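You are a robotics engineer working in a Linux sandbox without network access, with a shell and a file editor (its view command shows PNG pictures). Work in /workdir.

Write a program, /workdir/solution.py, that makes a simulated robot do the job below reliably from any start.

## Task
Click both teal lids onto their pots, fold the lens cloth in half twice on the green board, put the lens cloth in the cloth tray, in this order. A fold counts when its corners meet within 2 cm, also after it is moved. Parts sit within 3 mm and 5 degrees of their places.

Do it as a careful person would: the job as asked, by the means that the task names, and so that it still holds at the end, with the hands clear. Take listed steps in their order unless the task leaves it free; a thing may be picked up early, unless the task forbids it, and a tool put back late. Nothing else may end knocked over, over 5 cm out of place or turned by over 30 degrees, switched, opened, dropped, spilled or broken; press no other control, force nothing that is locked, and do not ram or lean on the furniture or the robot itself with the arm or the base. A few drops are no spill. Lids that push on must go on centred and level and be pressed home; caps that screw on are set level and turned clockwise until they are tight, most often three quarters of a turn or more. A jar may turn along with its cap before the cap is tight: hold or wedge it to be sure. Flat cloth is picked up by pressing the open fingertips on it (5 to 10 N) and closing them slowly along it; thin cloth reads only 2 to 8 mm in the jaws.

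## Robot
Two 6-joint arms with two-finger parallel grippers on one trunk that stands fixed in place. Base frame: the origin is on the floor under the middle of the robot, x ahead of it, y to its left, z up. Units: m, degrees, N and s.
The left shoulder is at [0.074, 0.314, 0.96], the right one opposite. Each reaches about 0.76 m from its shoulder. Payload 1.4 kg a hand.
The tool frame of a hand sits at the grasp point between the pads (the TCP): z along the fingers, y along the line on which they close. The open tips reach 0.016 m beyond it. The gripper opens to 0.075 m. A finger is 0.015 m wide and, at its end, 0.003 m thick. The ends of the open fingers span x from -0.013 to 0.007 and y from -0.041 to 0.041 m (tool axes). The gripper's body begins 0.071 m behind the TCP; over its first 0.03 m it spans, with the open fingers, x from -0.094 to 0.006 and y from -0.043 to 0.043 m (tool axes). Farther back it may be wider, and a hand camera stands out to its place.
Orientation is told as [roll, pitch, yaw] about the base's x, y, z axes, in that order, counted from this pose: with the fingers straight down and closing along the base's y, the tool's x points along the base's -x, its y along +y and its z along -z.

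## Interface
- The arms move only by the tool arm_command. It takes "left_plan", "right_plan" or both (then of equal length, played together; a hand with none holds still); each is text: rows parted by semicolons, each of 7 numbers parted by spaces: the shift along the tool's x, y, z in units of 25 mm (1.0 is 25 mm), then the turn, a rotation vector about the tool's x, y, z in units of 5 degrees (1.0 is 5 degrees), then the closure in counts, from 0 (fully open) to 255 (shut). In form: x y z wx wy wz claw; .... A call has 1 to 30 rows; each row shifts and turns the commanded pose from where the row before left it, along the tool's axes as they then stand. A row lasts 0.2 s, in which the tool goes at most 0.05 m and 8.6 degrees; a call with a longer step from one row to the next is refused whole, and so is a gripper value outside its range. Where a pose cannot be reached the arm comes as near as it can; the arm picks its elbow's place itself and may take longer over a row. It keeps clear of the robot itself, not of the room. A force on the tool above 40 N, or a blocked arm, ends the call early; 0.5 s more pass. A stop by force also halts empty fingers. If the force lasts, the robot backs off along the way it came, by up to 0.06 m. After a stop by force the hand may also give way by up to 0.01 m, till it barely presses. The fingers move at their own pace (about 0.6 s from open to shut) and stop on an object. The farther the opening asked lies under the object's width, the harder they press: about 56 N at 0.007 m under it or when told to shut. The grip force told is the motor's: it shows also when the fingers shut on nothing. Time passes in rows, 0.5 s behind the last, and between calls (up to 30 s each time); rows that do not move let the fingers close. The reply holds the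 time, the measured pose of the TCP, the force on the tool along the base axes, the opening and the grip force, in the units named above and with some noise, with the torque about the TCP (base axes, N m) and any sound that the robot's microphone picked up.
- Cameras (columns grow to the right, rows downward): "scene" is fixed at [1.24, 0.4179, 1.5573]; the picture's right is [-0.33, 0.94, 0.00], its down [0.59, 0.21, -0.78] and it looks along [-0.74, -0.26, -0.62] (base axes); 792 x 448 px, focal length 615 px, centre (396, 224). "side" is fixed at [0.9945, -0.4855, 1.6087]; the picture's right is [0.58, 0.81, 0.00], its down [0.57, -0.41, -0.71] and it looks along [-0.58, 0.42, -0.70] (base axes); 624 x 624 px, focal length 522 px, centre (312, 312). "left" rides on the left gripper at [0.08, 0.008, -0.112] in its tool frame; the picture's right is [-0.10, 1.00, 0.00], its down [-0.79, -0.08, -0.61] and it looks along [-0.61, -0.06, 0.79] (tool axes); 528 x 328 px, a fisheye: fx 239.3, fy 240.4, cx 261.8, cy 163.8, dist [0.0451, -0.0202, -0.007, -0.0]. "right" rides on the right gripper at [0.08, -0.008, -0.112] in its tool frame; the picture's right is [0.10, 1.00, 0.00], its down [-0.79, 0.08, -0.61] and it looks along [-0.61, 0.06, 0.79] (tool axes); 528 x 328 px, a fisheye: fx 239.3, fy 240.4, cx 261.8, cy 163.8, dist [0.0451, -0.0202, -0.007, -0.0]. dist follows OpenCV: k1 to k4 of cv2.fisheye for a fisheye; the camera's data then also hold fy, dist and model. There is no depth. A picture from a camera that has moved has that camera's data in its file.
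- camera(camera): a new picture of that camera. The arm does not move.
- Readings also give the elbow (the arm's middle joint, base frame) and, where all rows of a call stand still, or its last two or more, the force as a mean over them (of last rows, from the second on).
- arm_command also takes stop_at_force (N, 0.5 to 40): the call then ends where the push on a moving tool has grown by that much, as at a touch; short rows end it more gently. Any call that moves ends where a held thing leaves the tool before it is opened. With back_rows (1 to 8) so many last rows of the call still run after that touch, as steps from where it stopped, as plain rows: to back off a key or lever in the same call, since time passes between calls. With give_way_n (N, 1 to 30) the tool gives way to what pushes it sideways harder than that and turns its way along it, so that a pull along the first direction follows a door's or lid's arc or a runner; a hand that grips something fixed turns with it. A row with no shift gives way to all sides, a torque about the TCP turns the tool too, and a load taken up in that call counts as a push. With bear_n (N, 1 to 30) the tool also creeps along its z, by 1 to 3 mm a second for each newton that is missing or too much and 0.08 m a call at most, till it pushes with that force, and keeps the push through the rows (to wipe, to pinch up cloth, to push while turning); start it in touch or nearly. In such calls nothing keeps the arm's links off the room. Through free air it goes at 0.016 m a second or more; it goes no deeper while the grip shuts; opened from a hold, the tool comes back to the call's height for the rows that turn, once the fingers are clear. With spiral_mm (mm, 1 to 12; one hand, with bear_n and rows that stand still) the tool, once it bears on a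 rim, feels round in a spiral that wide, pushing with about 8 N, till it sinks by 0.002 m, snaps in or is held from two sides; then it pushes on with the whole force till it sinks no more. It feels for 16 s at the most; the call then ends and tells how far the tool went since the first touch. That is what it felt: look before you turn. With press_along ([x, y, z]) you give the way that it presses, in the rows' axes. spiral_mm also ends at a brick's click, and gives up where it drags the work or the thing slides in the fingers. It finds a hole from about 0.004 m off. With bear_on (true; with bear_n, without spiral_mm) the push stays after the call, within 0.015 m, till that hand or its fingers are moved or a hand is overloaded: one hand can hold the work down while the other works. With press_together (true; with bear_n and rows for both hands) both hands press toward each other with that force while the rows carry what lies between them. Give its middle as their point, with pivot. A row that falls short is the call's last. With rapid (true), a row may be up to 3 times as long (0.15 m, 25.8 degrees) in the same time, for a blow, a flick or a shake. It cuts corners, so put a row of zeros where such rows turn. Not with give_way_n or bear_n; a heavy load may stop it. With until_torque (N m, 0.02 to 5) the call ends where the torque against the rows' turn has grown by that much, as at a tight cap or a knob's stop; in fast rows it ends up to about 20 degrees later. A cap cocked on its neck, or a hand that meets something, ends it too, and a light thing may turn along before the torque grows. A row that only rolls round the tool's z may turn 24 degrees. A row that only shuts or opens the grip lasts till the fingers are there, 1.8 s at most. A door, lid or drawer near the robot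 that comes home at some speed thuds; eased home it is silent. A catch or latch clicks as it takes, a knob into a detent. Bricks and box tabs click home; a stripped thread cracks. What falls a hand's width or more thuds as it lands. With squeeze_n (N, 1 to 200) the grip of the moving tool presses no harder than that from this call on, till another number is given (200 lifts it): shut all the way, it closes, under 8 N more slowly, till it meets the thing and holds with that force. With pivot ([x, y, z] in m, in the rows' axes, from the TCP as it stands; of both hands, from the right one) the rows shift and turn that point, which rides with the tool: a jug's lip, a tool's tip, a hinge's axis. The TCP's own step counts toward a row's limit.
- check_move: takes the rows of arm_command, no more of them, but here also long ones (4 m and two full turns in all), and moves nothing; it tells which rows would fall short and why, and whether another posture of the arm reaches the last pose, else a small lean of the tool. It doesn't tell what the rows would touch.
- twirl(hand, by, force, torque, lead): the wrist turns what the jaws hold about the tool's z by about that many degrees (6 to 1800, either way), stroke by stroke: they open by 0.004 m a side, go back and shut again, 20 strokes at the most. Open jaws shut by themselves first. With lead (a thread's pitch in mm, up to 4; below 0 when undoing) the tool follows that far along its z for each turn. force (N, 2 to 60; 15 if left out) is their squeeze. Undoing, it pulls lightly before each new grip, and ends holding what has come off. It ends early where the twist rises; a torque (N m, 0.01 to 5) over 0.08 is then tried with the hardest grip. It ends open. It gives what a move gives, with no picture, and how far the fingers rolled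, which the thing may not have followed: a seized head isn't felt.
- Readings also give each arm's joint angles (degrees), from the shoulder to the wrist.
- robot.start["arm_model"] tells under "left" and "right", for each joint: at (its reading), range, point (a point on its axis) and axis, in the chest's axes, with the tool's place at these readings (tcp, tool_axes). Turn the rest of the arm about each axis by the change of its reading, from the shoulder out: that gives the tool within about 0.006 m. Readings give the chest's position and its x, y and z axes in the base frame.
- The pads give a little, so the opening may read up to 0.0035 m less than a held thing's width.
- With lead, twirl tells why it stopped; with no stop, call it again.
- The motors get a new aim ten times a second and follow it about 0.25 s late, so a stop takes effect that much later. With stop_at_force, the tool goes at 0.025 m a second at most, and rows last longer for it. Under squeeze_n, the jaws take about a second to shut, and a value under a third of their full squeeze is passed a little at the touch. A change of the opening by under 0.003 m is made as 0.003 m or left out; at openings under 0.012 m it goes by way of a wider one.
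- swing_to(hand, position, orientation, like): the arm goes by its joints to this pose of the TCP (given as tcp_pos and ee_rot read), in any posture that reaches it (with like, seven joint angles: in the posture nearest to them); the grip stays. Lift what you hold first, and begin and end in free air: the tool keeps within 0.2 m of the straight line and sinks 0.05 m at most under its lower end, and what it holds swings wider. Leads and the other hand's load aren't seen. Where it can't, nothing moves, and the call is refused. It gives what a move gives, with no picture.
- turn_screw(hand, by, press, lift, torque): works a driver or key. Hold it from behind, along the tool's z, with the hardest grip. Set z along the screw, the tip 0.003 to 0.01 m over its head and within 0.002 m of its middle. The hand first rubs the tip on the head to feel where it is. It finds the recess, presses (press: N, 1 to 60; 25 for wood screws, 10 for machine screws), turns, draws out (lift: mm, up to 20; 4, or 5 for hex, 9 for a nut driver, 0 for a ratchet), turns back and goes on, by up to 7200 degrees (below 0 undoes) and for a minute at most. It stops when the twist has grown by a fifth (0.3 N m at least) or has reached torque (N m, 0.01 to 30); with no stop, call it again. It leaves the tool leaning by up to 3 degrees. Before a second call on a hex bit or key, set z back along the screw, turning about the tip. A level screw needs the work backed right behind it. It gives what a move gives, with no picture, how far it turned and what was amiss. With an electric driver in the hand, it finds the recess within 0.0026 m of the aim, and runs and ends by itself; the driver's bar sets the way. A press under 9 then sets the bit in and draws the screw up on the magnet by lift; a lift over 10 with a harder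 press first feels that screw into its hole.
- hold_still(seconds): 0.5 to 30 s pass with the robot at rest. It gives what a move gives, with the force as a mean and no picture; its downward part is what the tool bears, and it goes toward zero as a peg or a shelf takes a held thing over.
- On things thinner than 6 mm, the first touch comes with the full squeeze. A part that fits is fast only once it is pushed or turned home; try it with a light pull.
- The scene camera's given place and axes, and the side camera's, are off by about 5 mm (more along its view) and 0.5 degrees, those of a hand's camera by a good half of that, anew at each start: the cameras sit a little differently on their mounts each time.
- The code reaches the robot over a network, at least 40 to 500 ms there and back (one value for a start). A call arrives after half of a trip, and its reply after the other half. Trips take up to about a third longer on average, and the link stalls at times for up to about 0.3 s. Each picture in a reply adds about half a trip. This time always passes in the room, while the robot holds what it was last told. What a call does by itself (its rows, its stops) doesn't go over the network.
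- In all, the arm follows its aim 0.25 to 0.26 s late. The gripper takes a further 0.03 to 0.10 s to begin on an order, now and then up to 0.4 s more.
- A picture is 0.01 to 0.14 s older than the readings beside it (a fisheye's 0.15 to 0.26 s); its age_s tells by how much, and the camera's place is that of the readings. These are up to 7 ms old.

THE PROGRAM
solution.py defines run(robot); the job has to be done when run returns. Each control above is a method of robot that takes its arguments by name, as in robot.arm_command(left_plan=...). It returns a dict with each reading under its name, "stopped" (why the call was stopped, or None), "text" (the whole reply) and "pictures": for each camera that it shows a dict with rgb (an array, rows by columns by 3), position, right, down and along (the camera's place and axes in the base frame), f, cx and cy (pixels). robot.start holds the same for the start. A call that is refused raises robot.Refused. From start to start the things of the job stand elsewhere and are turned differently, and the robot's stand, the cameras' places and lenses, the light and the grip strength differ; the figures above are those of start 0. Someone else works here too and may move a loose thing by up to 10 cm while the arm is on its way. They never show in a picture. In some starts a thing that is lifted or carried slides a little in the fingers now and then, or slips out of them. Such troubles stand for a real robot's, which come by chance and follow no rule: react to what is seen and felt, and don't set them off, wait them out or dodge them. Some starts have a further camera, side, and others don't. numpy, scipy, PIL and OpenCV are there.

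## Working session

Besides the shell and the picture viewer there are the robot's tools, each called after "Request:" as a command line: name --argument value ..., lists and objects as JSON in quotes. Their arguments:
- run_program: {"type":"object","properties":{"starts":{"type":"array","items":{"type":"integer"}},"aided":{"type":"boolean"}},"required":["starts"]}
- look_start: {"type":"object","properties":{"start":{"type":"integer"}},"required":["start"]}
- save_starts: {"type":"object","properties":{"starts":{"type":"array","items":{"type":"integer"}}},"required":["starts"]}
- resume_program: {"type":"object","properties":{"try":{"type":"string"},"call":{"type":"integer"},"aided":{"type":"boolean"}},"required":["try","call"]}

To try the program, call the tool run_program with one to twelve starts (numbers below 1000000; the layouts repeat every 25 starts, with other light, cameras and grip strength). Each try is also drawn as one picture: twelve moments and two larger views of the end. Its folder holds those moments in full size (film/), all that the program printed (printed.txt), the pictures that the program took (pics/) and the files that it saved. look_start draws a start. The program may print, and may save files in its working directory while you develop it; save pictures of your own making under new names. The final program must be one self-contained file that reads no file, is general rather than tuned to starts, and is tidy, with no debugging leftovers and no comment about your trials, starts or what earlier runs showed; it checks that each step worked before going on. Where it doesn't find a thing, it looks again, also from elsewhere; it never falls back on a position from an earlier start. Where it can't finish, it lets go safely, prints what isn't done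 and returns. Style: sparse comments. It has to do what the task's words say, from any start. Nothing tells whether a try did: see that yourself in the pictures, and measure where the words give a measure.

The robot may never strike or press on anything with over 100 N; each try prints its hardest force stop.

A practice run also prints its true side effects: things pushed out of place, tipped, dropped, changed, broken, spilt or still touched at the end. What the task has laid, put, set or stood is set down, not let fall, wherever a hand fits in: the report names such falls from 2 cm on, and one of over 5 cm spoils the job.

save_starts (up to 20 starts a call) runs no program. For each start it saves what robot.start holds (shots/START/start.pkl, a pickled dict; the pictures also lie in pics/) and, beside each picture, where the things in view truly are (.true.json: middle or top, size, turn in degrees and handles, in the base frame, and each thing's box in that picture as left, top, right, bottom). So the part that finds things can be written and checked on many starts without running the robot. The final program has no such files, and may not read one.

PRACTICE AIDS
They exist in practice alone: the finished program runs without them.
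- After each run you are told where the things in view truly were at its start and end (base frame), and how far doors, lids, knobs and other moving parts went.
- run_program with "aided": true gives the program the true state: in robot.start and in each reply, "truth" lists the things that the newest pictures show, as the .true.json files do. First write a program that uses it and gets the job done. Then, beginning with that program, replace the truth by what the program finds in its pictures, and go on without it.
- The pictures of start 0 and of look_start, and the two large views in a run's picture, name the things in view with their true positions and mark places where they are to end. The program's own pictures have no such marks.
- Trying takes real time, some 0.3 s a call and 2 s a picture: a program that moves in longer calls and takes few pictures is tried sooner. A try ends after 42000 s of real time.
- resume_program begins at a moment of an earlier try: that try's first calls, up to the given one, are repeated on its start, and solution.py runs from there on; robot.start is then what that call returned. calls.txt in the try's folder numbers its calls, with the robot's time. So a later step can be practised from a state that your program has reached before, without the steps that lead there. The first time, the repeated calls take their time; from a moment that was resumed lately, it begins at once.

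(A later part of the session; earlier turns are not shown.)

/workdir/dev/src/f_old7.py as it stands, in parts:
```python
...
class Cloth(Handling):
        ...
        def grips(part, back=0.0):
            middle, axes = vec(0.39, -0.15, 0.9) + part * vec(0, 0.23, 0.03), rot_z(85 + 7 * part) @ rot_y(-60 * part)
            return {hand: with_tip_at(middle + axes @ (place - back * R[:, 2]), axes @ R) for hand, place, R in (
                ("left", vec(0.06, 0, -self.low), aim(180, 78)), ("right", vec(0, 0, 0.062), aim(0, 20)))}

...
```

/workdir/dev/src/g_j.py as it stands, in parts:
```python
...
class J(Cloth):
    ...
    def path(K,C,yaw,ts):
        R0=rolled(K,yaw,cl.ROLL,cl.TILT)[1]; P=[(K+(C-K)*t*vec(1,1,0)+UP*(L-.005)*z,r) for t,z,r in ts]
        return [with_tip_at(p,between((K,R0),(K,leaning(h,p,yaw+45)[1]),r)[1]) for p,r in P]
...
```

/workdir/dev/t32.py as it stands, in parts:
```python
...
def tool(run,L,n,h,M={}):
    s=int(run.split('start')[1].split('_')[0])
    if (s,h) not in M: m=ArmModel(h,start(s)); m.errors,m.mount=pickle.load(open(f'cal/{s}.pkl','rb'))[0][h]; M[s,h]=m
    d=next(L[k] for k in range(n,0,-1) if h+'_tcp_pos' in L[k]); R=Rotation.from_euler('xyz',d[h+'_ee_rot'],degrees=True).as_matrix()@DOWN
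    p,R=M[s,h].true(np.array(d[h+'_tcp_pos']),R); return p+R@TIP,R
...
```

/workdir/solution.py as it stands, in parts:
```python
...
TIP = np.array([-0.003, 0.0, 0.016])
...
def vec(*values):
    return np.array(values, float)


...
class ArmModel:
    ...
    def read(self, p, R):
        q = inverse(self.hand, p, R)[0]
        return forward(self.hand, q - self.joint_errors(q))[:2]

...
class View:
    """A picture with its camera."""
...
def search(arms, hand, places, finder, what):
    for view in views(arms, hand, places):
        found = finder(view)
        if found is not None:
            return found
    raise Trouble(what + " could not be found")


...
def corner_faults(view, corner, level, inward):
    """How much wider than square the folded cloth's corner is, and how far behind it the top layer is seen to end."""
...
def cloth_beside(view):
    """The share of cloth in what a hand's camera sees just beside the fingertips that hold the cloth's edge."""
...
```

Request:
run_program --starts '[4006,7014,13000,14002,15005,16008,17009,18010,19011,20012,21016,22017]'

```text
start 4006: the program ran to its end; ended at 704 s after 394 calls; force stops 0; side effects: none; picture: runs/190_start4006/film.png
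truly, at the start (base frame, m): lens pad holder middle [0.564, 0.164, 0.774], turned -130.0 degrees; teal lid middle [0.439, 0.204, 0.756], turned -101.0 degrees; teal lid middle [0.42, 0.111, 0.756], turned -92.0 degrees; lens cloth middle [0.485, -0.4, 0.779], its own corners [[0.571, -0.355, 0.751], [0.537, -0.451, 0.751], [0.508, -0.426, 0.8], [0.421, -0.329, 0.751]], 22% lying open; green board top [0.501, -0.119, 0.762], turned -89.0 degrees; cloth tray top [0.449, 0.39, 0.754], turned -85.0 degrees; cloth tray middle [0.449, 0.39, 0.76], turned -85.0 degrees; green board middle [0.501, -0.119, 0.756], turned -89.0 degrees
truly, at the end (base frame, m): lens pad holder middle [0.562, 0.165, 0.774], turned -130.0 degrees; teal lid middle [0.588, 0.195, 0.797], turned -98.0 degrees; teal lid middle [0.536, 0.135, 0.797], turned -84.0 degrees; lens cloth middle [0.44, -0.013, 0.767], its own corners [[0.528, -0.086, 0.765], [0.522, -0.057, 0.764], [0.507, -0.076, 0.763], [0.513, -0.066, 0.763]], 26% lying open; green board top [0.501, -0.119, 0.762], turned -89.0 degrees; cloth tray top [0.449, 0.39, 0.754], turned -85.0 degrees; cloth tray middle [0.449, 0.39, 0.76], turned -85.0 degrees; antistatic bag middle [0.38, -0.71, 0.761], turned -100.0 degrees; green board middle [0.501, -0.119, 0.756], turned -89.0 degrees; relay middle [0.649, -0.446, 0.765], turned -82.0 degrees
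Done: clicking both lids onto their pots.
Beginning the cloth anew: the corners do not meet.
Stopped because the cloth would not fold neatly. Not done: folding the cloth twice and laying it in its tray.

start 7014: the program ran to its end; ended at 719 s after 446 calls; force stops 0; side effects: none; picture: runs/190_start7014/film.png
truly, at the start (base frame, m): lens pad holder middle [0.504, 0.243, 0.774], turned -92.0 degrees; teal lid middle [0.428, 0.288, 0.756], turned -83.0 degrees; teal lid middle [0.39, 0.184, 0.756], turned -72.0 degrees; lens cloth middle [0.413, -0.36, 0.775], its own corners [[0.491, -0.296, 0.751], [0.473, -0.401, 0.751], [0.45, -0.374, 0.796], [0.296, -0.306, 0.751]], 27% lying open; green board top [0.469, -0.078, 0.762], turned -86.0 degrees; cloth tray top [0.445, 0.468, 0.754], turned -93.0 degrees; cloth tray middle [0.445, 0.468, 0.76], turned -93.0 degrees; green board middle [0.469, -0.078, 0.756], turned -86.0 degrees
truly, at the end (base frame, m): lens pad holder middle [0.503, 0.243, 0.774], turned -92.0 degrees; teal lid middle [0.504, 0.283, 0.797], turned -83.0 degrees; teal lid middle [0.501, 0.203, 0.797], turned -65.0 degrees; lens cloth middle [0.407, 0.027, 0.766], its own corners [[0.49, -0.038, 0.769], [0.49, -0.035, 0.778], [0.482, -0.039, 0.763], [0.484, -0.038, 0.763]], 26% lying open; green board top [0.469, -0.078, 0.762], turned -86.0 degrees; cloth tray top [0.445, 0.468, 0.754], turned -93.0 degrees; cloth tray middle [0.445, 0.468, 0.76], turned -93.0 degrees; antistatic bag middle [0.33, -0.66, 0.761], turned -100.0 degrees; antistatic bag middle [0.5, -0.635, 0.77], turned -78.0 degrees; relay middle [0.599, -0.396, 0.765], turned -82.0 degrees; terminal block middle [0.607, -0.438, 0.76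], turned -82.0 degrees; capacitor middle [0.614, -0.479, 0.77], turned -82.0 degrees; open parts tray middle [0.625, -0.435, 0.767], turned -82.0 degrees; relay middle [0.635, -0.391, 0.765], turned -82.0 degrees; terminal block middle [0.639, -0.433, 0.76], turned -82.0 degrees; capacitor middle [0.647, -0.474, 0.77], turned -82.0 degrees
Done: clicking both lids onto their pots.
Beginning the cloth anew: the corners do not meet.
Stopped because the cloth would not fold neatly. Not done: folding the cloth twice and laying it in its tray.

start 13000: the program ran to its end; ended at 729 s after 479 calls; force stops 0; side effects: none; picture: runs/190_start13000/film.png
truly, at the start (base frame, m): lens pad holder middle [0.554, 0.278, 0.774], turned -89.0 degrees; teal lid middle [0.434, 0.369, 0.756], turned -79.0 degrees; teal lid middle [0.454, 0.28, 0.756], turned -73.0 degrees; lens cloth middle [0.469, -0.308, 0.77], its own corners [[0.567, -0.278, 0.751], [0.519, -0.368, 0.751], [0.489, -0.356, 0.781], [0.36, -0.224, 0.751]], 30% lying open; green board top [0.494, -0.007, 0.762], turned -92.0 degrees; cloth tray top [0.45, 0.581, 0.754], turned -89.0 degrees; green board middle [0.494, -0.007, 0.756], turned -92.0 degrees; cloth tray middle [0.45, 0.581, 0.76], turned -89.0 degrees
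truly, at the end (base frame, m): lens pad holder middle [0.552, 0.278, 0.774], turned -90.0 degrees; teal lid middle [0.552, 0.318, 0.797], turned -77.0 degrees; teal lid middle [0.553, 0.238, 0.797], turned -77.0 degrees; lens cloth middle [0.457, 0.596, 0.758], its own corners [[0.532, 0.522, 0.756], [0.533, 0.529, 0.762], [0.531, 0.522, 0.758], [0.533, 0.523, 0.757]], 26% lying open; green board top [0.493, -0.01, 0.762], turned -92.0 degrees; cloth tray top [0.45, 0.581, 0.754], turned -89.0 degrees; antistatic bag middle [0.38, -0.56, 0.761], turned -100.0 degrees; cloth tray middle [0.45, 0.581, 0.76], turned -89.0 degrees; grey instrument box middle [0.215, -0.725, 0.845], turned -86.0 degrees; antistatic bag middle [0.55, -0.535, 0.77], turned -78.0 degrees; stubby power driver middle [0.493, -0.675, 0.772], turned -28.0 degrees; relay middle [0.649, -0.296, 0.765], turned -82.0 degrees; capacitor middle [0.664, -0.379, 0.77], turned -82.0 degrees
Done: clicking both lids onto their pots.
Beginning the cloth anew: the first fold is off the middle.
Done: folding the cloth twice and laying it in its tray.

start 14002: the program ran to its end; ended at 454 s after 256 calls; force stops 0; side effects: none; picture: runs/190_start14002/film.png
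truly, at the start (base frame, m): lens pad holder middle [0.572, 0.31, 0.774], turned 7.0 degrees; teal lid middle [0.448, 0.355, 0.756], turned -97.0 degrees; teal lid middle [0.429, 0.282, 0.756], turned -96.0 degrees; lens cloth middle [0.476, -0.309, 0.769], its own corners [[0.568, -0.243, 0.757], [0.55, -0.348, 0.751], [0.53, -0.355, 0.769], [0.346, -0.274, 0.753]], 29% lying open; green board top [0.541, 0.052, 0.762], turned -89.0 degrees; cloth tray top [0.47, 0.565, 0.754], turned -73.0 degrees; cloth tray middle [0.47, 0.565, 0.76], turned -73.0 degrees; green board middle [0.541, 0.052, 0.756], turned -89.0 degrees
truly, at the end (base frame, m): lens pad holder middle [0.572, 0.31, 0.774], turned 7.0 degrees; teal lid middle [0.532, 0.305, 0.797], turned -104.0 degrees; teal lid middle [0.612, 0.315, 0.797], turned -122.0 degrees; lens cloth middle [0.437, 0.077, 0.764], its own corners [[0.501, 0.227, 0.773], [0.498, 0.248, 0.764], [0.534, -0.066, 0.763], [0.502, -0.086, 0.77]], 54% lying open; green board top [0.541, 0.052, 0.762], turned -89.0 degrees; cloth tray top [0.47, 0.565, 0.754], turned -73.0 degrees; antistatic bag middle [0.38, -0.56, 0.761], turned -100.0 degrees; cloth tray middle [0.47, 0.565, 0.76], turned -73.0 degrees; grey instrument box middle [0.215, -0.725, 0.845], turned -86.0 degrees; antistatic bag middle [0.55, -0.535, 0.77], turned -78.0 degrees; stubby power driver middle [0.493, -0.675, 0.772], turned -28.0 degrees; capacitor middle [0.664, -0.379, 0.77], turned -82.0 degrees; relay middle [0.649, -0.296, 0.765], turned -82.0 degrees; terminal block middle [0.657, -0.338, 0.76], turned -82.0 degrees
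Done: clicking both lids onto their pots.
Beginning the cloth anew: the first fold is off the middle.
Stopped because the cloth would not fold neatly. Not done: folding the cloth twice and laying it in its tray.

start 15005: the program ran to its end; ended at 472 s after 274 calls; force stops 0; side effects: none; picture: runs/190_start15005/film.png
truly, at the start (base frame, m): lens pad holder middle [0.48, 0.22, 0.774], turned -97.0 degrees; teal lid middle [0.391, 0.256, 0.756], turned -82.0 degrees; teal lid middle [0.376, 0.174, 0.756], turned -92.0 degrees; lens cloth middle [0.427, -0.42, 0.769], its own corners [[0.541, -0.418, 0.751], [0.458, -0.487, 0.752], [0.46, -0.465, 0.792], [0.368, -0.289, 0.751]], 26% lying open; green board top [0.454, -0.082, 0.762], turned -85.0 degrees; cloth tray top [0.419, 0.457, 0.754], turned -72.0 degrees; cloth tray middle [0.419, 0.457, 0.76], turned -72.0 degrees; green board middle [0.454, -0.082, 0.756], turned -85.0 degrees; memory chip middle [0.604, 0.594, 0.757], turned -90.0 degrees
truly, at the end (base frame, m): lens pad holder middle [0.477, 0.221, 0.774], turned -97.0 degrees; teal lid middle [0.472, 0.181, 0.797], turned -94.0 degrees; teal lid middle [0.482, 0.261, 0.797], turned -76.0 degrees; lens cloth middle [0.38, -0.024, 0.763], its own corners [[0.421, 0.142, 0.751], [0.414, 0.143, 0.751], [0.481, -0.164, 0.763], [0.482, -0.164, 0.763]], 49% lying open; green board top [0.454, -0.082, 0.762], turned -85.0 degrees; cloth tray top [0.419, 0.457, 0.754], turned -72.0 degrees; cloth tray middle [0.419, 0.457, 0.76], turned -72.0 degrees; antistatic bag middle [0.33, -0.66, 0.761], turned -100.0 degrees; antistatic bag middle [0.5, -0.635, 0.77], turned -78.0 degrees; relay middle [0.599, -0.396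, 0.765], turned -82.0 degrees; terminal block middle [0.607, -0.438, 0.76], turned -82.0 degrees; capacitor middle [0.614, -0.479, 0.77], turned -82.0 degrees; open parts tray middle [0.625, -0.435, 0.767], turned -82.0 degrees; relay middle [0.635, -0.391, 0.765], turned -82.0 degrees; terminal block middle [0.639, -0.433, 0.76], turned -82.0 degrees; green board middle [0.454, -0.082, 0.756], turned -85.0 degrees
Done: clicking both lids onto their pots.
Beginning the cloth anew: the first fold is uneven.
Stopped because the cloth would not fold neatly. Not done: folding the cloth twice and laying it in its tray.

start 16008: the program ran to its end; ended at 711 s after 390 calls; force stops 0; side effects: none; picture: runs/190_start16008/film.png
truly, at the start (base frame, m): lens pad holder middle [0.548, 0.194, 0.774], turned -89.0 degrees; teal lid middle [0.439, 0.269, 0.756], turned -108.0 degrees; teal lid middle [0.451, 0.156, 0.756], turned -110.0 degrees; lens cloth middle [0.478, -0.4, 0.774], its own corners [[0.576, -0.399, 0.757], [0.509, -0.465, 0.751], [0.507, -0.44, 0.76], [0.416, -0.283, 0.751]], 27% lying open; green board top [0.514, -0.088, 0.762], turned -92.0 degrees; cloth tray top [0.478, 0.444, 0.754], turned -87.0 degrees; cloth tray middle [0.478, 0.444, 0.76], turned -87.0 degrees; green board middle [0.514, -0.088, 0.756], turned -92.0 degrees
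truly, at the end (base frame, m): lens pad holder middle [0.548, 0.194, 0.774], turned -90.0 degrees; teal lid middle [0.547, 0.234, 0.797], turned -112.0 degrees; teal lid middle [0.548, 0.154, 0.797], turned -107.0 degrees; lens cloth middle [0.484, 0.456, 0.757], its own corners [[0.558, 0.39, 0.756], [0.561, 0.381, 0.757], [0.562, 0.386, 0.757], [0.559, 0.383, 0.755]], 25% lying open; green board top [0.514, -0.088, 0.762], turned -92.0 degrees; cloth tray top [0.478, 0.444, 0.754], turned -87.0 degrees; cloth tray middle [0.478, 0.444, 0.76], turned -87.0 degrees; antistatic bag middle [0.38, -0.66, 0.761], turned -100.0 degrees; antistatic bag middle [0.55, -0.635, 0.77], turned -78.0 degrees; relay middle [0.649, -0.396, 0.765], turned -82.0 degrees; terminal block middle [0.657, -0.438, 0.76], turned -82.0 degrees
Done: clicking both lids onto their pots.
Done: folding the cloth twice and laying it in its tray.

start 17009: the program ran to its end; ended at 669 s after 442 calls; force stops 0; side effects: none; picture: runs/190_start17009/film.png
truly, at the start (base frame, m): lens pad holder middle [0.547, 0.153, 0.774], turned -90.0 degrees; teal lid middle [0.418, 0.221, 0.756], turned -73.0 degrees; teal lid middle [0.462, 0.141, 0.756], turned -77.0 degrees; lens cloth middle [0.473, -0.387, 0.771], its own corners [[0.576, -0.346, 0.756], [0.539, -0.44, 0.752], [0.475, -0.41, 0.798], [0.385, -0.319, 0.751]], 27% lying open; green board top [0.524, -0.128, 0.762], turned -91.0 degrees; cloth tray top [0.479, 0.432, 0.754], turned -90.0 degrees; cloth tray middle [0.479, 0.432, 0.76], turned -90.0 degrees; green board middle [0.524, -0.128, 0.756], turned -91.0 degrees
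truly, at the end (base frame, m): lens pad holder middle [0.546, 0.153, 0.774], turned -90.0 degrees; teal lid middle [0.546, 0.113, 0.797], turned -82.0 degrees; teal lid middle [0.546, 0.193, 0.797], turned -67.0 degrees; lens cloth middle [0.485, 0.438, 0.757], its own corners [[0.554, 0.355, 0.756], [0.553, 0.352, 0.755], [0.542, 0.353, 0.755], [0.529, 0.372, 0.756]], 27% lying open; green board top [0.524, -0.128, 0.762], turned -91.0 degrees; cloth tray top [0.479, 0.432, 0.754], turned -90.0 degrees; cloth tray middle [0.479, 0.432, 0.76], turned -90.0 degrees; antistatic bag middle [0.38, -0.71, 0.761], turned -100.0 degrees; green board middle [0.524, -0.128, 0.756], turned -91.0 degrees; relay middle [0.649, -0.446, 0.765], turned -82.0 degrees
truly, parts that move: chip programmer write button slides from 0 (shut) to 2 (open) mm: -0 at the start, -0 to -0 on the way, -0 at the end
Done: clicking both lids onto their pots.
Done: folding the cloth twice and laying it in its tray.

start 18010: the program ran to its end; ended at 408 s after 271 calls; force stops 0; side effects: none; picture: runs/190_start18010/film.png
truly, at the start (base frame, m): lens pad holder middle [0.533, 0.321, 0.774], turned -93.0 degrees; teal lid middle [0.433, 0.363, 0.756], turned -96.0 degrees; teal lid middle [0.431, 0.28, 0.756], turned -88.0 degrees; lens cloth middle [0.483, -0.276, 0.771], its own corners [[0.595, -0.248, 0.755], [0.543, -0.323, 0.751], [0.503, -0.309, 0.784], [0.399, -0.207, 0.751]], 24% lying open; green board top [0.5, 0.039, 0.762], turned -93.0 degrees; cloth tray top [0.473, 0.544, 0.754], turned -93.0 degrees; green board middle [0.5, 0.039, 0.756], turned -93.0 degrees; cloth tray middle [0.473, 0.544, 0.76], turned -93.0 degrees
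truly, at the end (base frame, m): lens pad holder middle [0.532, 0.321, 0.774], turned -93.0 degrees; teal lid middle [0.533, 0.361, 0.797], turned -99.0 degrees; teal lid middle [0.53, 0.281, 0.797], turned -90.0 degrees; lens cloth middle [0.413, 0.074, 0.764], its own corners [[0.497, 0.233, 0.76], [0.496, 0.217, 0.763], [0.457, -0.095, 0.763], [0.492, -0.082, 0.766]], 53% lying open; green board top [0.5, 0.039, 0.762], turned -93.0 degrees; cloth tray top [0.473, 0.544, 0.754], turned -93.0 degrees; antistatic bag middle [0.38, -0.56, 0.761], turned -100.0 degrees; cloth tray middle [0.473, 0.544, 0.76], turned -93.0 degrees; grey instrument box middle [0.215, -0.725, 0.845], turned -86.0 degrees; antistatic bag middle [0.55, -0.535, 0.77], turned -78.0 degrees; stubby power driver middle [0.493, -0.675, 0.772], turned -28.0 degrees; capacitor middle [0.664, -0.379, 0.77], turned -82.0 degrees; relay middle [0.649, -0.296, 0.765], turned -82.0 degrees; terminal block middle [0.657, -0.338, 0.76], turned -82.0 degrees
Done: clicking both lids onto their pots.
Beginning the cloth anew: the first fold is uneven.
Stopped because the cloth would not fold neatly. Not done: folding the cloth twice and laying it in its tray.

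start 19011: the program ran to its end; ended at 597 s after 406 calls; force stops 0; side effects: none; picture: runs/190_start19011/film.png
truly, at the start (base frame, m): lens pad holder middle [0.573, 0.148, 0.774], turned 27.0 degrees; teal lid middle [0.443, 0.152, 0.756], turned -73.0 degrees; teal lid middle [0.45, 0.078, 0.756], turned -90.0 degrees; lens cloth middle [0.47, -0.491, 0.769], its own corners [[0.581, -0.481, 0.757], [0.509, -0.553, 0.751], [0.493, -0.543, 0.776], [0.395, -0.391, 0.751]], 27% lying open; green board top [0.504, -0.162, 0.762], turned -93.0 degrees; cloth tray top [0.48, 0.358, 0.754], turned -96.0 degrees; green board middle [0.504, -0.162, 0.756], turned -93.0 degrees; cloth tray middle [0.48, 0.358, 0.76], turned -96.0 degrees; memory chip middle [0.654, 0.494, 0.757], turned -90.0 degrees; microchip middle [0.654, 0.546, 0.757], turned -90.0 degrees
truly, at the end (base frame, m): lens pad holder middle [0.571, 0.149, 0.774], turned 28.0 degrees; teal lid middle [0.536, 0.13, 0.797], turned -83.0 degrees; teal lid middle [0.607, 0.168, 0.797], turned -75.0 degrees; lens cloth middle [0.484, 0.378, 0.756], its own corners [[0.549, 0.293, 0.756], [0.55, 0.298, 0.762], [0.545, 0.293, 0.755], [0.545, 0.294, 0.756]], 27% lying open; green board top [0.504, -0.163, 0.762], turned -93.0 degrees; cloth tray top [0.48, 0.358, 0.754], turned -96.0 degrees; cloth tray middle [0.48, 0.358, 0.76], turned -96.0 degrees; green board middle [0.504, -0.163, 0.756], turned -93.0 degrees; antistatic bag middle [0.38, -0.76, 0.761], turned -100.0 degrees; relay middle [0.649, -0.496, 0.765], turned -82.0 degrees
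truly, parts that move: chip programmer write button slides from 0 (shut) to 2 (open) mm: -0 at the start, -0 to -0 on the way, -0 at the end
Done: clicking both lids onto their pots.
Done: folding the cloth twice and laying it in its tray.

start 20012: the program ran to its end; ended at 722 s after 456 calls; force stops 0; side effects: none; picture: runs/190_start20012/film.png
truly, at the start (base frame, m): lens pad holder middle [0.552, 0.231, 0.774], turned -78.0 degrees; teal lid middle [0.455, 0.271, 0.756], turned -86.0 degrees; teal lid middle [0.425, 0.176, 0.756], turned -93.0 degrees; lens cloth middle [0.48, -0.369, 0.771], its own corners [[0.58, -0.324, 0.772], [0.554, -0.421, 0.751], [0.51, -0.39, 0.765], [0.357, -0.313, 0.753]], 27% lying open; green board top [0.511, -0.067, 0.762], turned -97.0 degrees; cloth tray top [0.45, 0.444, 0.754], turned -92.0 degrees; cloth tray middle [0.45, 0.444, 0.76], turned -92.0 degrees; green board middle [0.511, -0.067, 0.756], turned -97.0 degrees
truly, at the end (base frame, m): lens pad holder middle [0.551, 0.231, 0.774], turned -78.0 degrees; teal lid middle [0.543, 0.27, 0.797], turned -85.0 degrees; teal lid middle [0.559, 0.192, 0.797], turned -97.0 degrees; lens cloth middle [0.419, 0.058, 0.765], its own corners [[0.49, -0.015, 0.773], [0.487, -0.011, 0.767], [0.488, -0.022, 0.763], [0.489, -0.02, 0.763]], 26% lying open; green board top [0.511, -0.068, 0.762], turned -97.0 degrees; cloth tray top [0.45, 0.444, 0.754], turned -92.0 degrees; cloth tray middle [0.45, 0.444, 0.76], turned -92.0 degrees; antistatic bag middle [0.38, -0.66, 0.761], turned -100.0 degrees; antistatic bag middle [0.55, -0.635, 0.77], turned -78.0 degrees; relay middle [0.649, -0.396, 0.765], turned -82.0 degrees
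Done: clicking both lids onto their pots.
Beginning the cloth anew: the corners do not meet.
Stopped because the cloth would not fold neatly. Not done: folding the cloth twice and laying it in its tray.

start 21016: the program ran to its end; ended at 580 s after 364 calls; force stops 0; side effects: none; picture: runs/190_start21016/film.png
truly, at the start (base frame, m): lens pad holder middle [0.506, 0.173, 0.774], turned 57.0 degrees; teal lid middle [0.371, 0.213, 0.756], turned -93.0 degrees; teal lid middle [0.397, 0.137, 0.756], turned -98.0 degrees; lens cloth middle [0.422, -0.41, 0.771], its own corners [[0.513, -0.365, 0.751], [0.475, -0.455, 0.752], [0.446, -0.436, 0.781], [0.31, -0.322, 0.751]], 28% lying open; green board top [0.469, -0.115, 0.762], turned -89.0 degrees; cloth tray top [0.413, 0.415, 0.754], turned -79.0 degrees; cloth tray middle [0.413, 0.415, 0.76], turned -79.0 degrees; green board middle [0.469, -0.115, 0.756], turned -89.0 degrees; memory chip middle [0.604, 0.544, 0.757], turned -90.0 degrees; microchip middle [0.604, 0.596, 0.757], turned -90.0 degrees; chip tray middle [0.62, 0.57, 0.753], turned -90.0 degrees; memory chip middle [0.636, 0.57, 0.757], turned -90.0 degrees
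truly, at the end (base frame, m): lens pad holder middle [0.503, 0.174, 0.774], turned 57.0 degrees; teal lid middle [0.482, 0.14, 0.797], turned -99.0 degrees; teal lid middle [0.525, 0.208, 0.797], turned -84.0 degrees; lens cloth middle [0.418, 0.433, 0.757], its own corners [[0.504, 0.378, 0.759], [0.509, 0.379, 0.76], [0.496, 0.371, 0.755], [0.501, 0.371, 0.756]], 27% lying open; green board top [0.469, -0.115, 0.762], turned -89.0 degrees; cloth tray top [0.413, 0.415, 0.754], turned -79.0 degrees; cloth tray middle [0.413, 0.415, 0.76], turned -79.0 degrees; antistatic bag middle [0.33, -0.71, 0.761], turned -100.0 degrees; relay middle [0.599, -0.446, 0.765], turned -82.0 degrees; terminal block middle [0.607, -0.488, 0.76], turned -82.0 degrees; green board middle [0.469, -0.115, 0.756], turned -89.0 degrees; antistatic bag middle [0.5, -0.685, 0.77], turned -78.0 degrees; memory chip middle [0.604, 0.544, 0.757], turned -90.0 degrees; capacitor middle [0.614, -0.529, 0.77], turned -82.0 degrees; open parts tray middle [0.625, -0.485, 0.767], turned -82.0 degrees; relay middle [0.635, -0.441, 0.765], turned -82.0 degrees
Done: clicking both lids onto their pots.
Beginning the cloth anew: the corners do not meet.
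Stopped because the cloth would not fold neatly. Not done: folding the cloth twice and laying it in its tray.

start 22017: the program ran to its end; ended at 536 s after 301 calls; force stops 0; side effects: none; picture: runs/190_start22017/film.png
truly, at the start (base frame, m): lens pad holder middle [0.617, 0.142, 0.774], turned 6.0 degrees; teal lid middle [0.499, 0.18, 0.756], turned -89.0 degrees; teal lid middle [0.469, 0.089, 0.756], turned -84.0 degrees; lens cloth middle [0.556, -0.476, 0.769], its own corners [[0.655, -0.427, 0.755], [0.644, -0.528, 0.751], [0.567, -0.592, 0.78], [0.479, -0.406, 0.751]], 30% lying open; green board top [0.567, -0.198, 0.762], turned -96.0 degrees; cloth tray top [0.539, 0.358, 0.754], turned -86.0 degrees; green board middle [0.567, -0.198, 0.756], turned -96.0 degrees; cloth tray middle [0.539, 0.358, 0.76], turned -86.0 degrees
truly, at the end (base frame, m): lens pad holder middle [0.615, 0.143, 0.774], turned 6.0 degrees; teal lid middle [0.576, 0.138, 0.797], turned -92.0 degrees; teal lid middle [0.655, 0.147, 0.797], turned -71.0 degrees; lens cloth middle [0.47, -0.137, 0.764], its own corners [[0.55, 0.01, 0.751], [0.546, 0.008, 0.751], [0.529, -0.305, 0.763], [0.537, -0.292, 0.765]], 50% lying open; green board top [0.567, -0.199, 0.762], turned -96.0 degrees; cloth tray top [0.539, 0.358, 0.754], turned -86.0 degrees; cloth tray middle [0.539, 0.358, 0.76], turned -86.0 degrees; green board middle [0.567, -0.199, 0.756], turned -96.0 degrees
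Done: clicking both lids onto their pots.
Beginning the cloth anew: the first fold is uneven.
Stopped because the cloth would not fold neatly. Not done: folding the cloth twice and laying it in its tray.
```

```bash
cd /workdir; cp dev/final_190.py solution.py; cat > dev/sheet6.py <<'E'
import sys,cv2,glob,os,numpy as np
out=sys.argv[1]; ims=[]
for a in sys.argv[2:]:
    s,k=a.split(':'); k=int(k)
    fs=sorted(glob.glob(f'runs/190_start{s}/pics/*.png'),key=lambda f:int(os.path.basename(f).split('_')[0]))
    print(s,[os.path.basename(f)[:5] for f in fs[-30:]])
    for f in fs[-k:]:
        im=cv2.imread(f)
        if 'scene' in f:
            b,g,r=im.astype(float).transpose(2,0,1); m=cv2.morphologyEx((((g-b)/(r+8)>0.36)&(r>g)&(r>100)).astype('u1'),cv2.MORPH_OPEN,np.ones((7,7))); _,l,st,c=cv2.connectedComponentsWithStats(m); im=cv2.getRectSubPix(im,(300,186),tuple(map(float,c[1+st[1:,4].argmax()])))
        t=cv2.resize(im,(396,246),interpolation=cv2.INTER_AREA); cv2.putText(t,f'{s}:{os.path.basename(f)[:5]}',(2,14),0,0.5,(0,0,255),1); ims.append(t)
while len(ims)%5: ims.append(ims[0]*0)
cv2.imwrite(out,np.vstack([np.hstack(ims[i:i+5]) for i in range(0,len(ims),5)]))
E
python3 dev/sheet6.py dev/s_j.png 15005:10 22017:10 7014:5 20012:5 21016:5
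```

```text
15005 ['071_l', '087_s', '090_l', '099_s', '102_l', '106_l', '114_l', '130_s', '133_l', '141_s', '143_s', '145_s', '149_r', '154_r', '167_s', '171_l', '176_l', '189_l', '203_l', '225_s', '229_r', '235_r', '255_s', '259_r', '269_l', '271_r', '289_s', '293_s', '297_s', '301_l']
22017 ['104_l', '121_s', '124_l', '133_s', '135_s', '137_s', '141_r', '146_r', '159_s', '163_l', '168_l', '190_s', '194_r', '200_r', '220_s', '224_r', '234_l', '236_r', '255_s', '259_s', '263_s', '267_l', '281_s', '285_l', '299_l', '304_s', '308_l', '323_l', '327_s', '331_l']
7014 ['242_s', '246_l', '250_l', '263_l', '282_s', '286_r', '291_r', '303_r', '315_r', '335_s', '339_r', '349_l', '351_r', '368_s', '372_s', '376_s', '380_l', '393_s', '397_l', '410_l', '413_s', '416_s', '420_r', '422_s', '426_r', '432_s', '436_l', '441_r', '447_r', '479_r']
20012 ['245_s', '249_r', '255_s', '259_l', '263_l', '275_l', '287_r', '306_s', '310_r', '320_l', '322_r', '339_s', '343_s', '347_s', '351_l', '365_s', '369_l', '384_l', '387_s', '389_s', '393_r', '395_s', '399_r', '404_s', '408_l', '413_r', '419_r', '450_r', '456_r', '487_r']
21016 ['172_s', '176_r', '182_r', '203_s', '207_r', '217_l', '219_r', '236_s', '240_s', '244_s', '248_l', '262_s', '266_l', '280_l', '284_s', '286_s', '290_r', '293_s', '297_r', '304_s', '308_l', '313_r', '320_r', '350_r', '355_s', '356_s', '360_l', '381_s', '385_l', '390_l']
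```

View /workdir/dev/s_j.png

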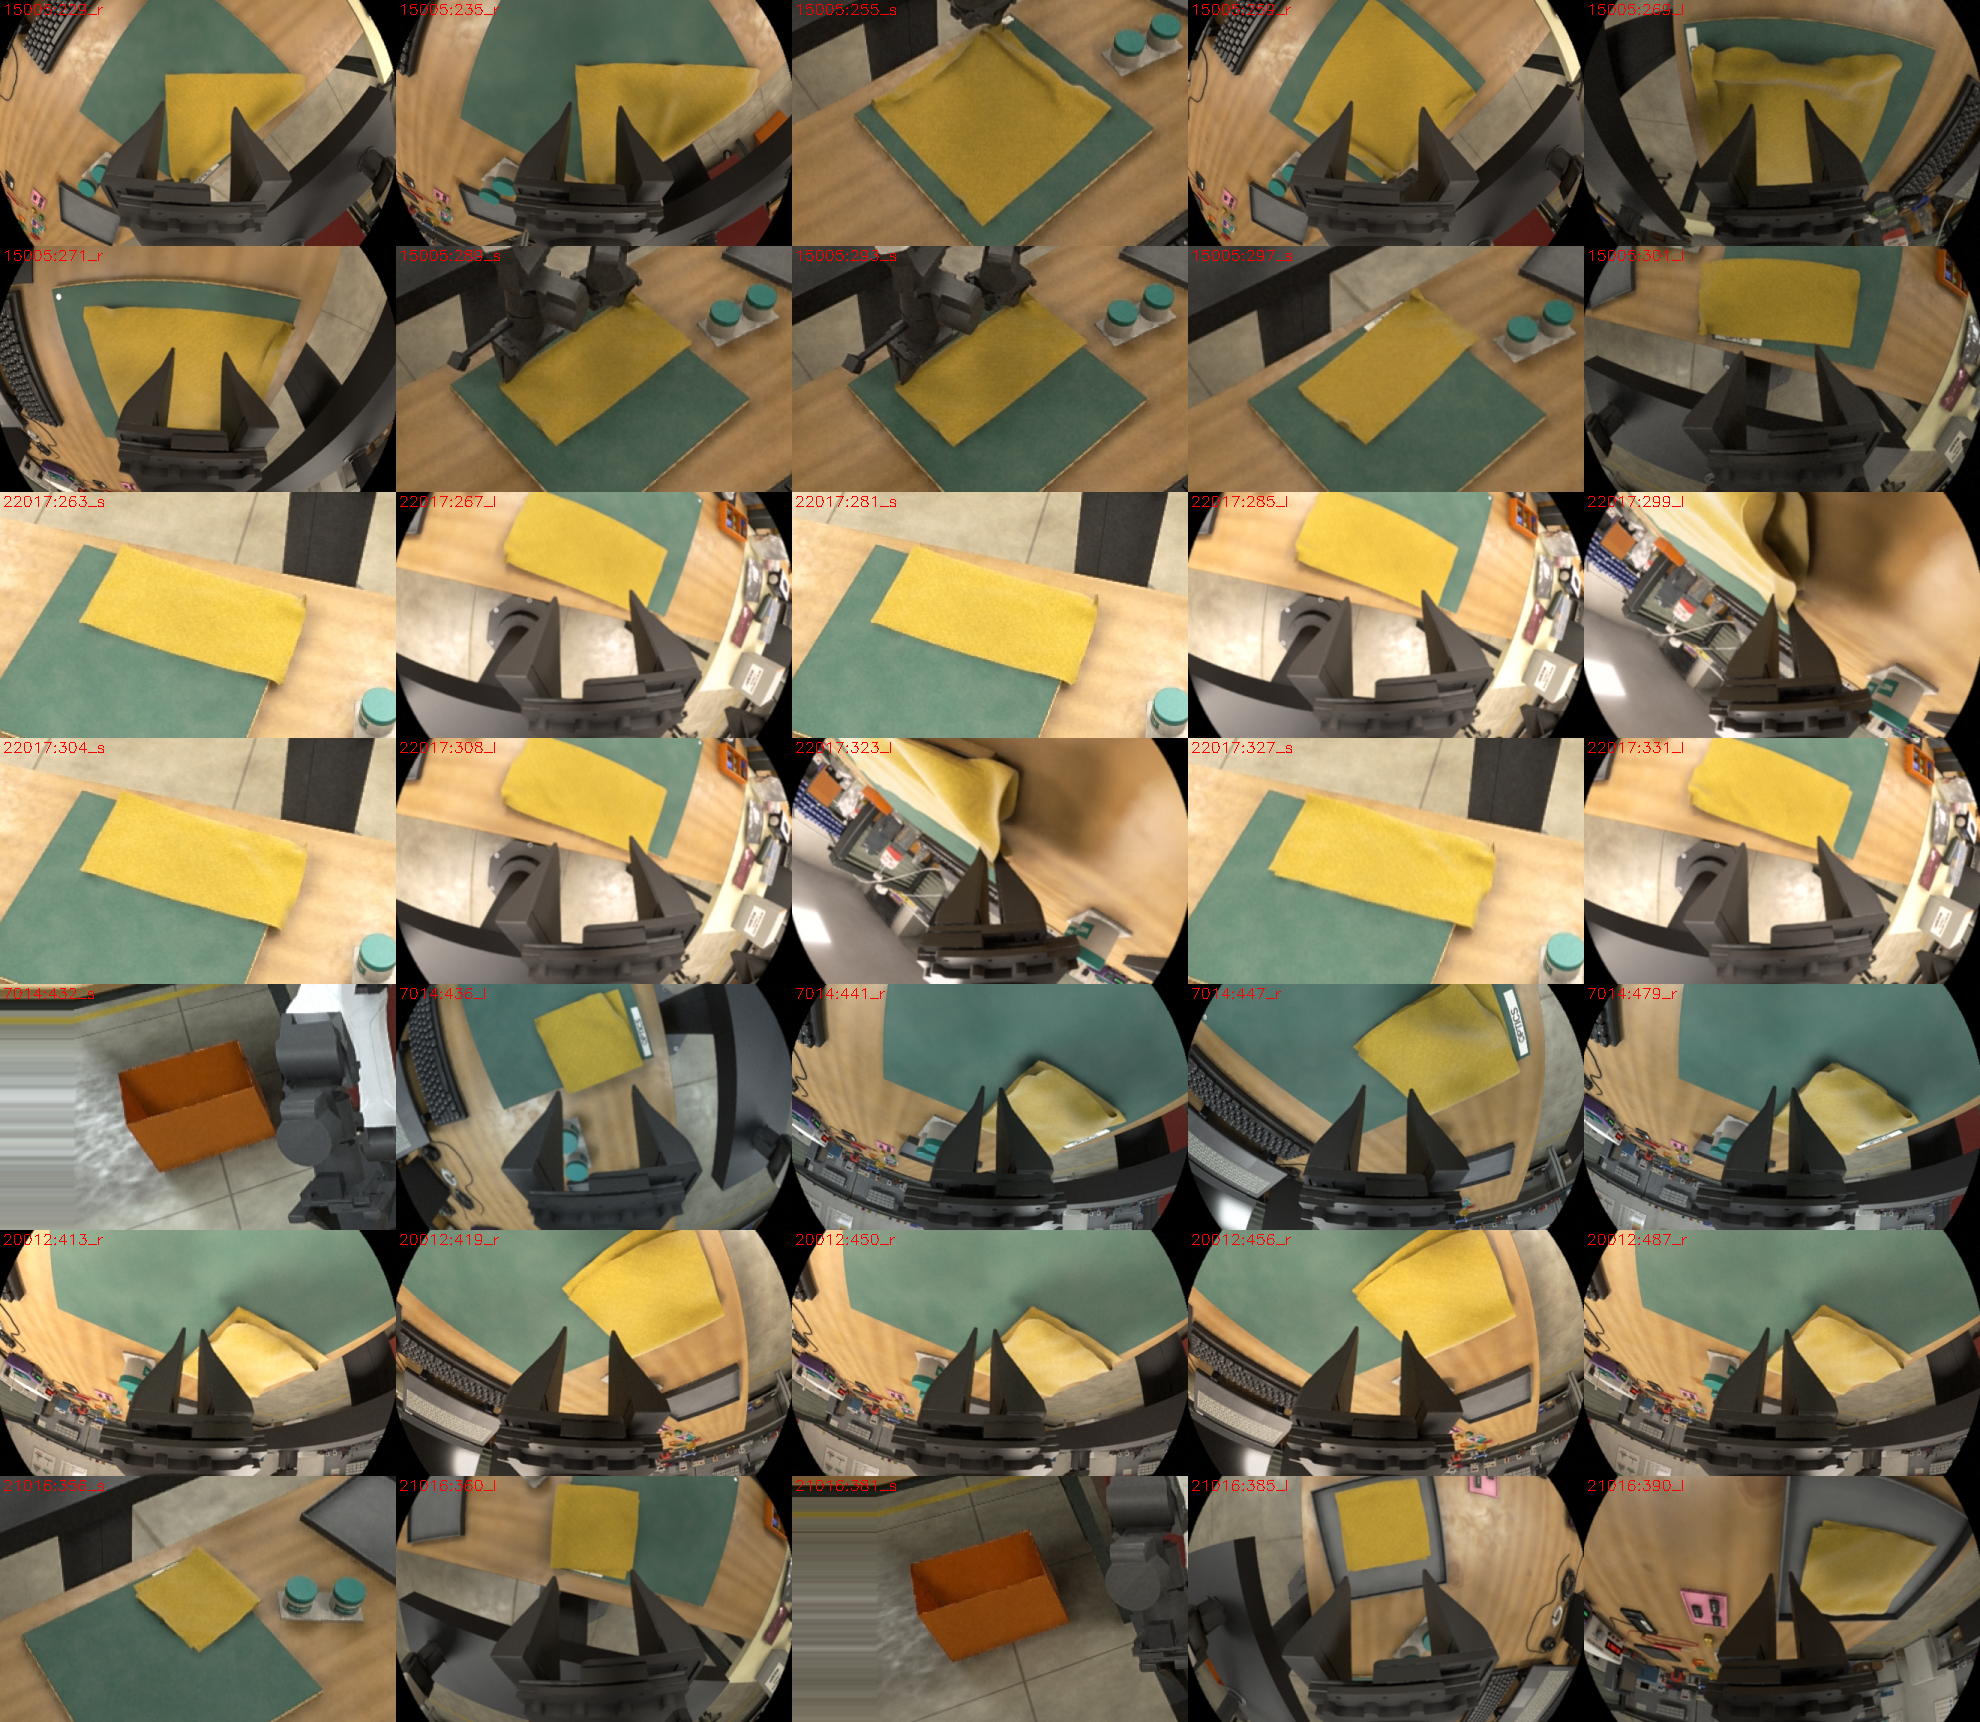

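```bash
cd /workdir; for f in runs/17[6-9]_*/notes.txt runs/18[0-8]_*/notes.txt; do awk '/GAP/{match($0,/GAP [0-9]+/);g=substr($0,RSTART+4,RLENGTH-4);w=$3} /closeup -?[0-9]/{s=s" "w":"g"(e"$4",s"$5")"} /SLIP/{if(s)s=s" X"} END{if(s)print FILENAME,s}' $f; done | sed 's/runs.//;s/.notes.txt//;s/start//;s/quarter/B/g;s/hang/k/g;s/tray/T/g'
```

```text
181_40  B:13(e0.02,s) T:10(e0.02,s)
181_43  B:6(e0.02,s) T:5(e0.03,s)
181_44  B:11(e0.02,s) T:7(e0.02,s)
181_45  B:15(e0.01,s) T:22(e0.31,s) T:22(e0.29,s) X X
181_46  B:31(e0.18,s) X X X
181_49  B:21(e0.1,s) X X
181_50  B:46(e0.2,s) X X
181_52  B:20(e0.23,s) X
181_53  B:13(e0.04,s) X B:14(e0.02,s) T:13(e0.08,s)
182_0  B:22(e7,s0.02) T:20(e6,s0.02)
182_10  B:9(e11,s0.02) T:11(e8,s0.02)
182_11  B:10(e2,s0.02) T:7(e6,s0.02)
182_16  B:26(e8,s0.14) T:23(e5,s0.02)
182_2  B:25(e7,s0.16) X B:13(e5,s0.02) T:13(e3,s0.02)
182_20  B:22(e10,s0.02) X
182_21  B:57(e8,s0.05) X
182_24  B:71(e23,s0.22) X
182_8  B:14(e9,s0.01) T:13(e7,s0.02)
186_0  k:21(e10,s0.22)
187_0  k:7(e12,s0.12)
188_0  k:13(e11,s0.04) T:12(e8,s0.03) X k:7(e4,s0.02) T:8(e4,s0.02) X
188_12  k:14(e7,s0.09) T:14(e8,s0.03) X X
188_16  k:13(e9,s0.07) T:14(e7,s0.07) X X
188_17  k:15(e9,s0.02) T:6(e5,s0.03) X X
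188_2  k:7(e5,s0.03) T:9(e7,s0.03) X X
188_20  k:24(e25,s0.02) X k:22(e7,s0.05) T:23(e4,s0.09) X
188_24  k:15(e9,s0.04) X k:16(e9,s0.05) X
188_5  k:7(e7,s0.04) T:7(e5,s0.03) X k:17(e12,s0.03) X
188_8  k:17(e9,s0.03) T:13(e7,s0.02) X k:19(e8,s0.02) T:18(e4,s0.02) X
188_9  k:20(e8,s0.02) T:19(e11,s0.02) X X
```

```bash
cd /workdir; cat > dev/t_cf.py <<'E'
import sys,json,glob,re,pickle,cv2,numpy as np
sys.path.insert(0,'/workdir')
from solution import *
def load(f):
    j=json.load(open(f+'.json')); j['rgb']=cv2.imread(f+'.png')[...,::-1]; return View(j)
def last(d,c,k=1): return sorted(glob.glob(f'runs/{d}/pics/*_{c}.png'),key=lambda f:int(f.split('/')[-1].split('_')[0]))[-k][:-4]
for d,c,xy,z,yaw,gap in (('190_start4006','right',(.522,-.08),.762,1,30),('190_start7014','right',(.488,-.038),.762,4,17),('190_start20012','right',(.489,-.02),.762,-7,12),('190_start21016','left',(.503,.374),.754,11,16),('190_start17009','left',(.553,.353),.754,0,31),('190_start13000','left',(.532,.522),.754,1,9),('190_start16008','left',(.56,.383),.754,3,10),('190_start19011','left',(.548,.293),.754,-6,10)):
    try: print(d,gap,np.round(1000*np.array(corner_faults(load(last(d,c)),vec(*xy),z+.003,yaw+135))))
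    except Exception as e: print(d,e)
d,l,v=pickle.load(open('dev/grips.pkl','rb'))[0]; p,R=v['tool']; sh,tu=v['R'].T@(p-v['p']),v['R'].T@R
for f in sorted(glob.glob('runs/190_*/pics/*_left.png')):
    if int(f.split('/')[-1].split('_')[0])<230: continue
    V=load(f[:-4]); V.tool=V.p+V.R@sh,V.R@tu; t=V.tool[0]+V.tool[1]@TIP
    if t[2]<0.79 and abs(V.tool[1][2,1])>.4: print(f[9:],round(cloth_beside(V),2))
X=[]
for nf in glob.glob('runs/17[6-9]_*/notes.txt')+glob.glob('runs/18[0-8]_*/notes.txt'):
    L=open(nf).read().splitlines()
    for i,l in enumerate(L[:-2]):
        if ' layed ' in l and ' half ' in L[i+1] and ' half ' in L[i+2]:
            m=re.search(r'box\[(\d+), (\d+)\] at\[(-?\d+), (-?\d+)\]',l); h=re.search(r'box\[(\d+), (\d+)\].*jut (-?\d+)',L[i+2])
            X.append((int(m[2]),int(m[4]),int(h[3]),int(h[2])))
X=np.array(X,float); print(len(X),'len',X[:,0].mean().round(1),X[:,0].std().round(1))
for k in (-.5,-.25,0,.25,.5): e=X[:,2]-(X[:,1]+159+k*(X[:,0]-318)-180); print(k,e.mean().round(1),e.std().round(1),e.min(),e.max())
E
python3 dev/t_cf.py
```

```text
190_start4006 30 [-9. 32.]
190_start7014 17 [14.  9.]
190_start20012 12 [ 5. 19.]
190_start21016 16 [14.  0.]
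190_start17009 31 [4. 0.]
190_start13000 9 [6. 0.]
190_start16008 10 [5. 0.]
190_start19011 10 [ 4. 12.]
start13000/pics/445_left.png 0.0
start16008/pics/353_left.png 0.02
start17009/pics/406_left.png 0.06
start19011/pics/334_left.png 0.04
start20012/pics/384_left.png 0.04
start21016/pics/280_left.png 0.12
start22017/pics/299_left.png 0.53
start22017/pics/323_left.png 0.05
start4006/pics/318_left.png 0.1
start7014/pics/410_left.png 0.06
28 len 321.3 3.0
-0.5 3.3 3.2 -5.5 9.5
-0.25 2.5 2.9 -5.75 8.75
0 1.7 2.7 -6.0 8.0
0.25 0.8 2.7 -6.25 7.25
0.5 0.0 2.9 -6.5 6.5
```

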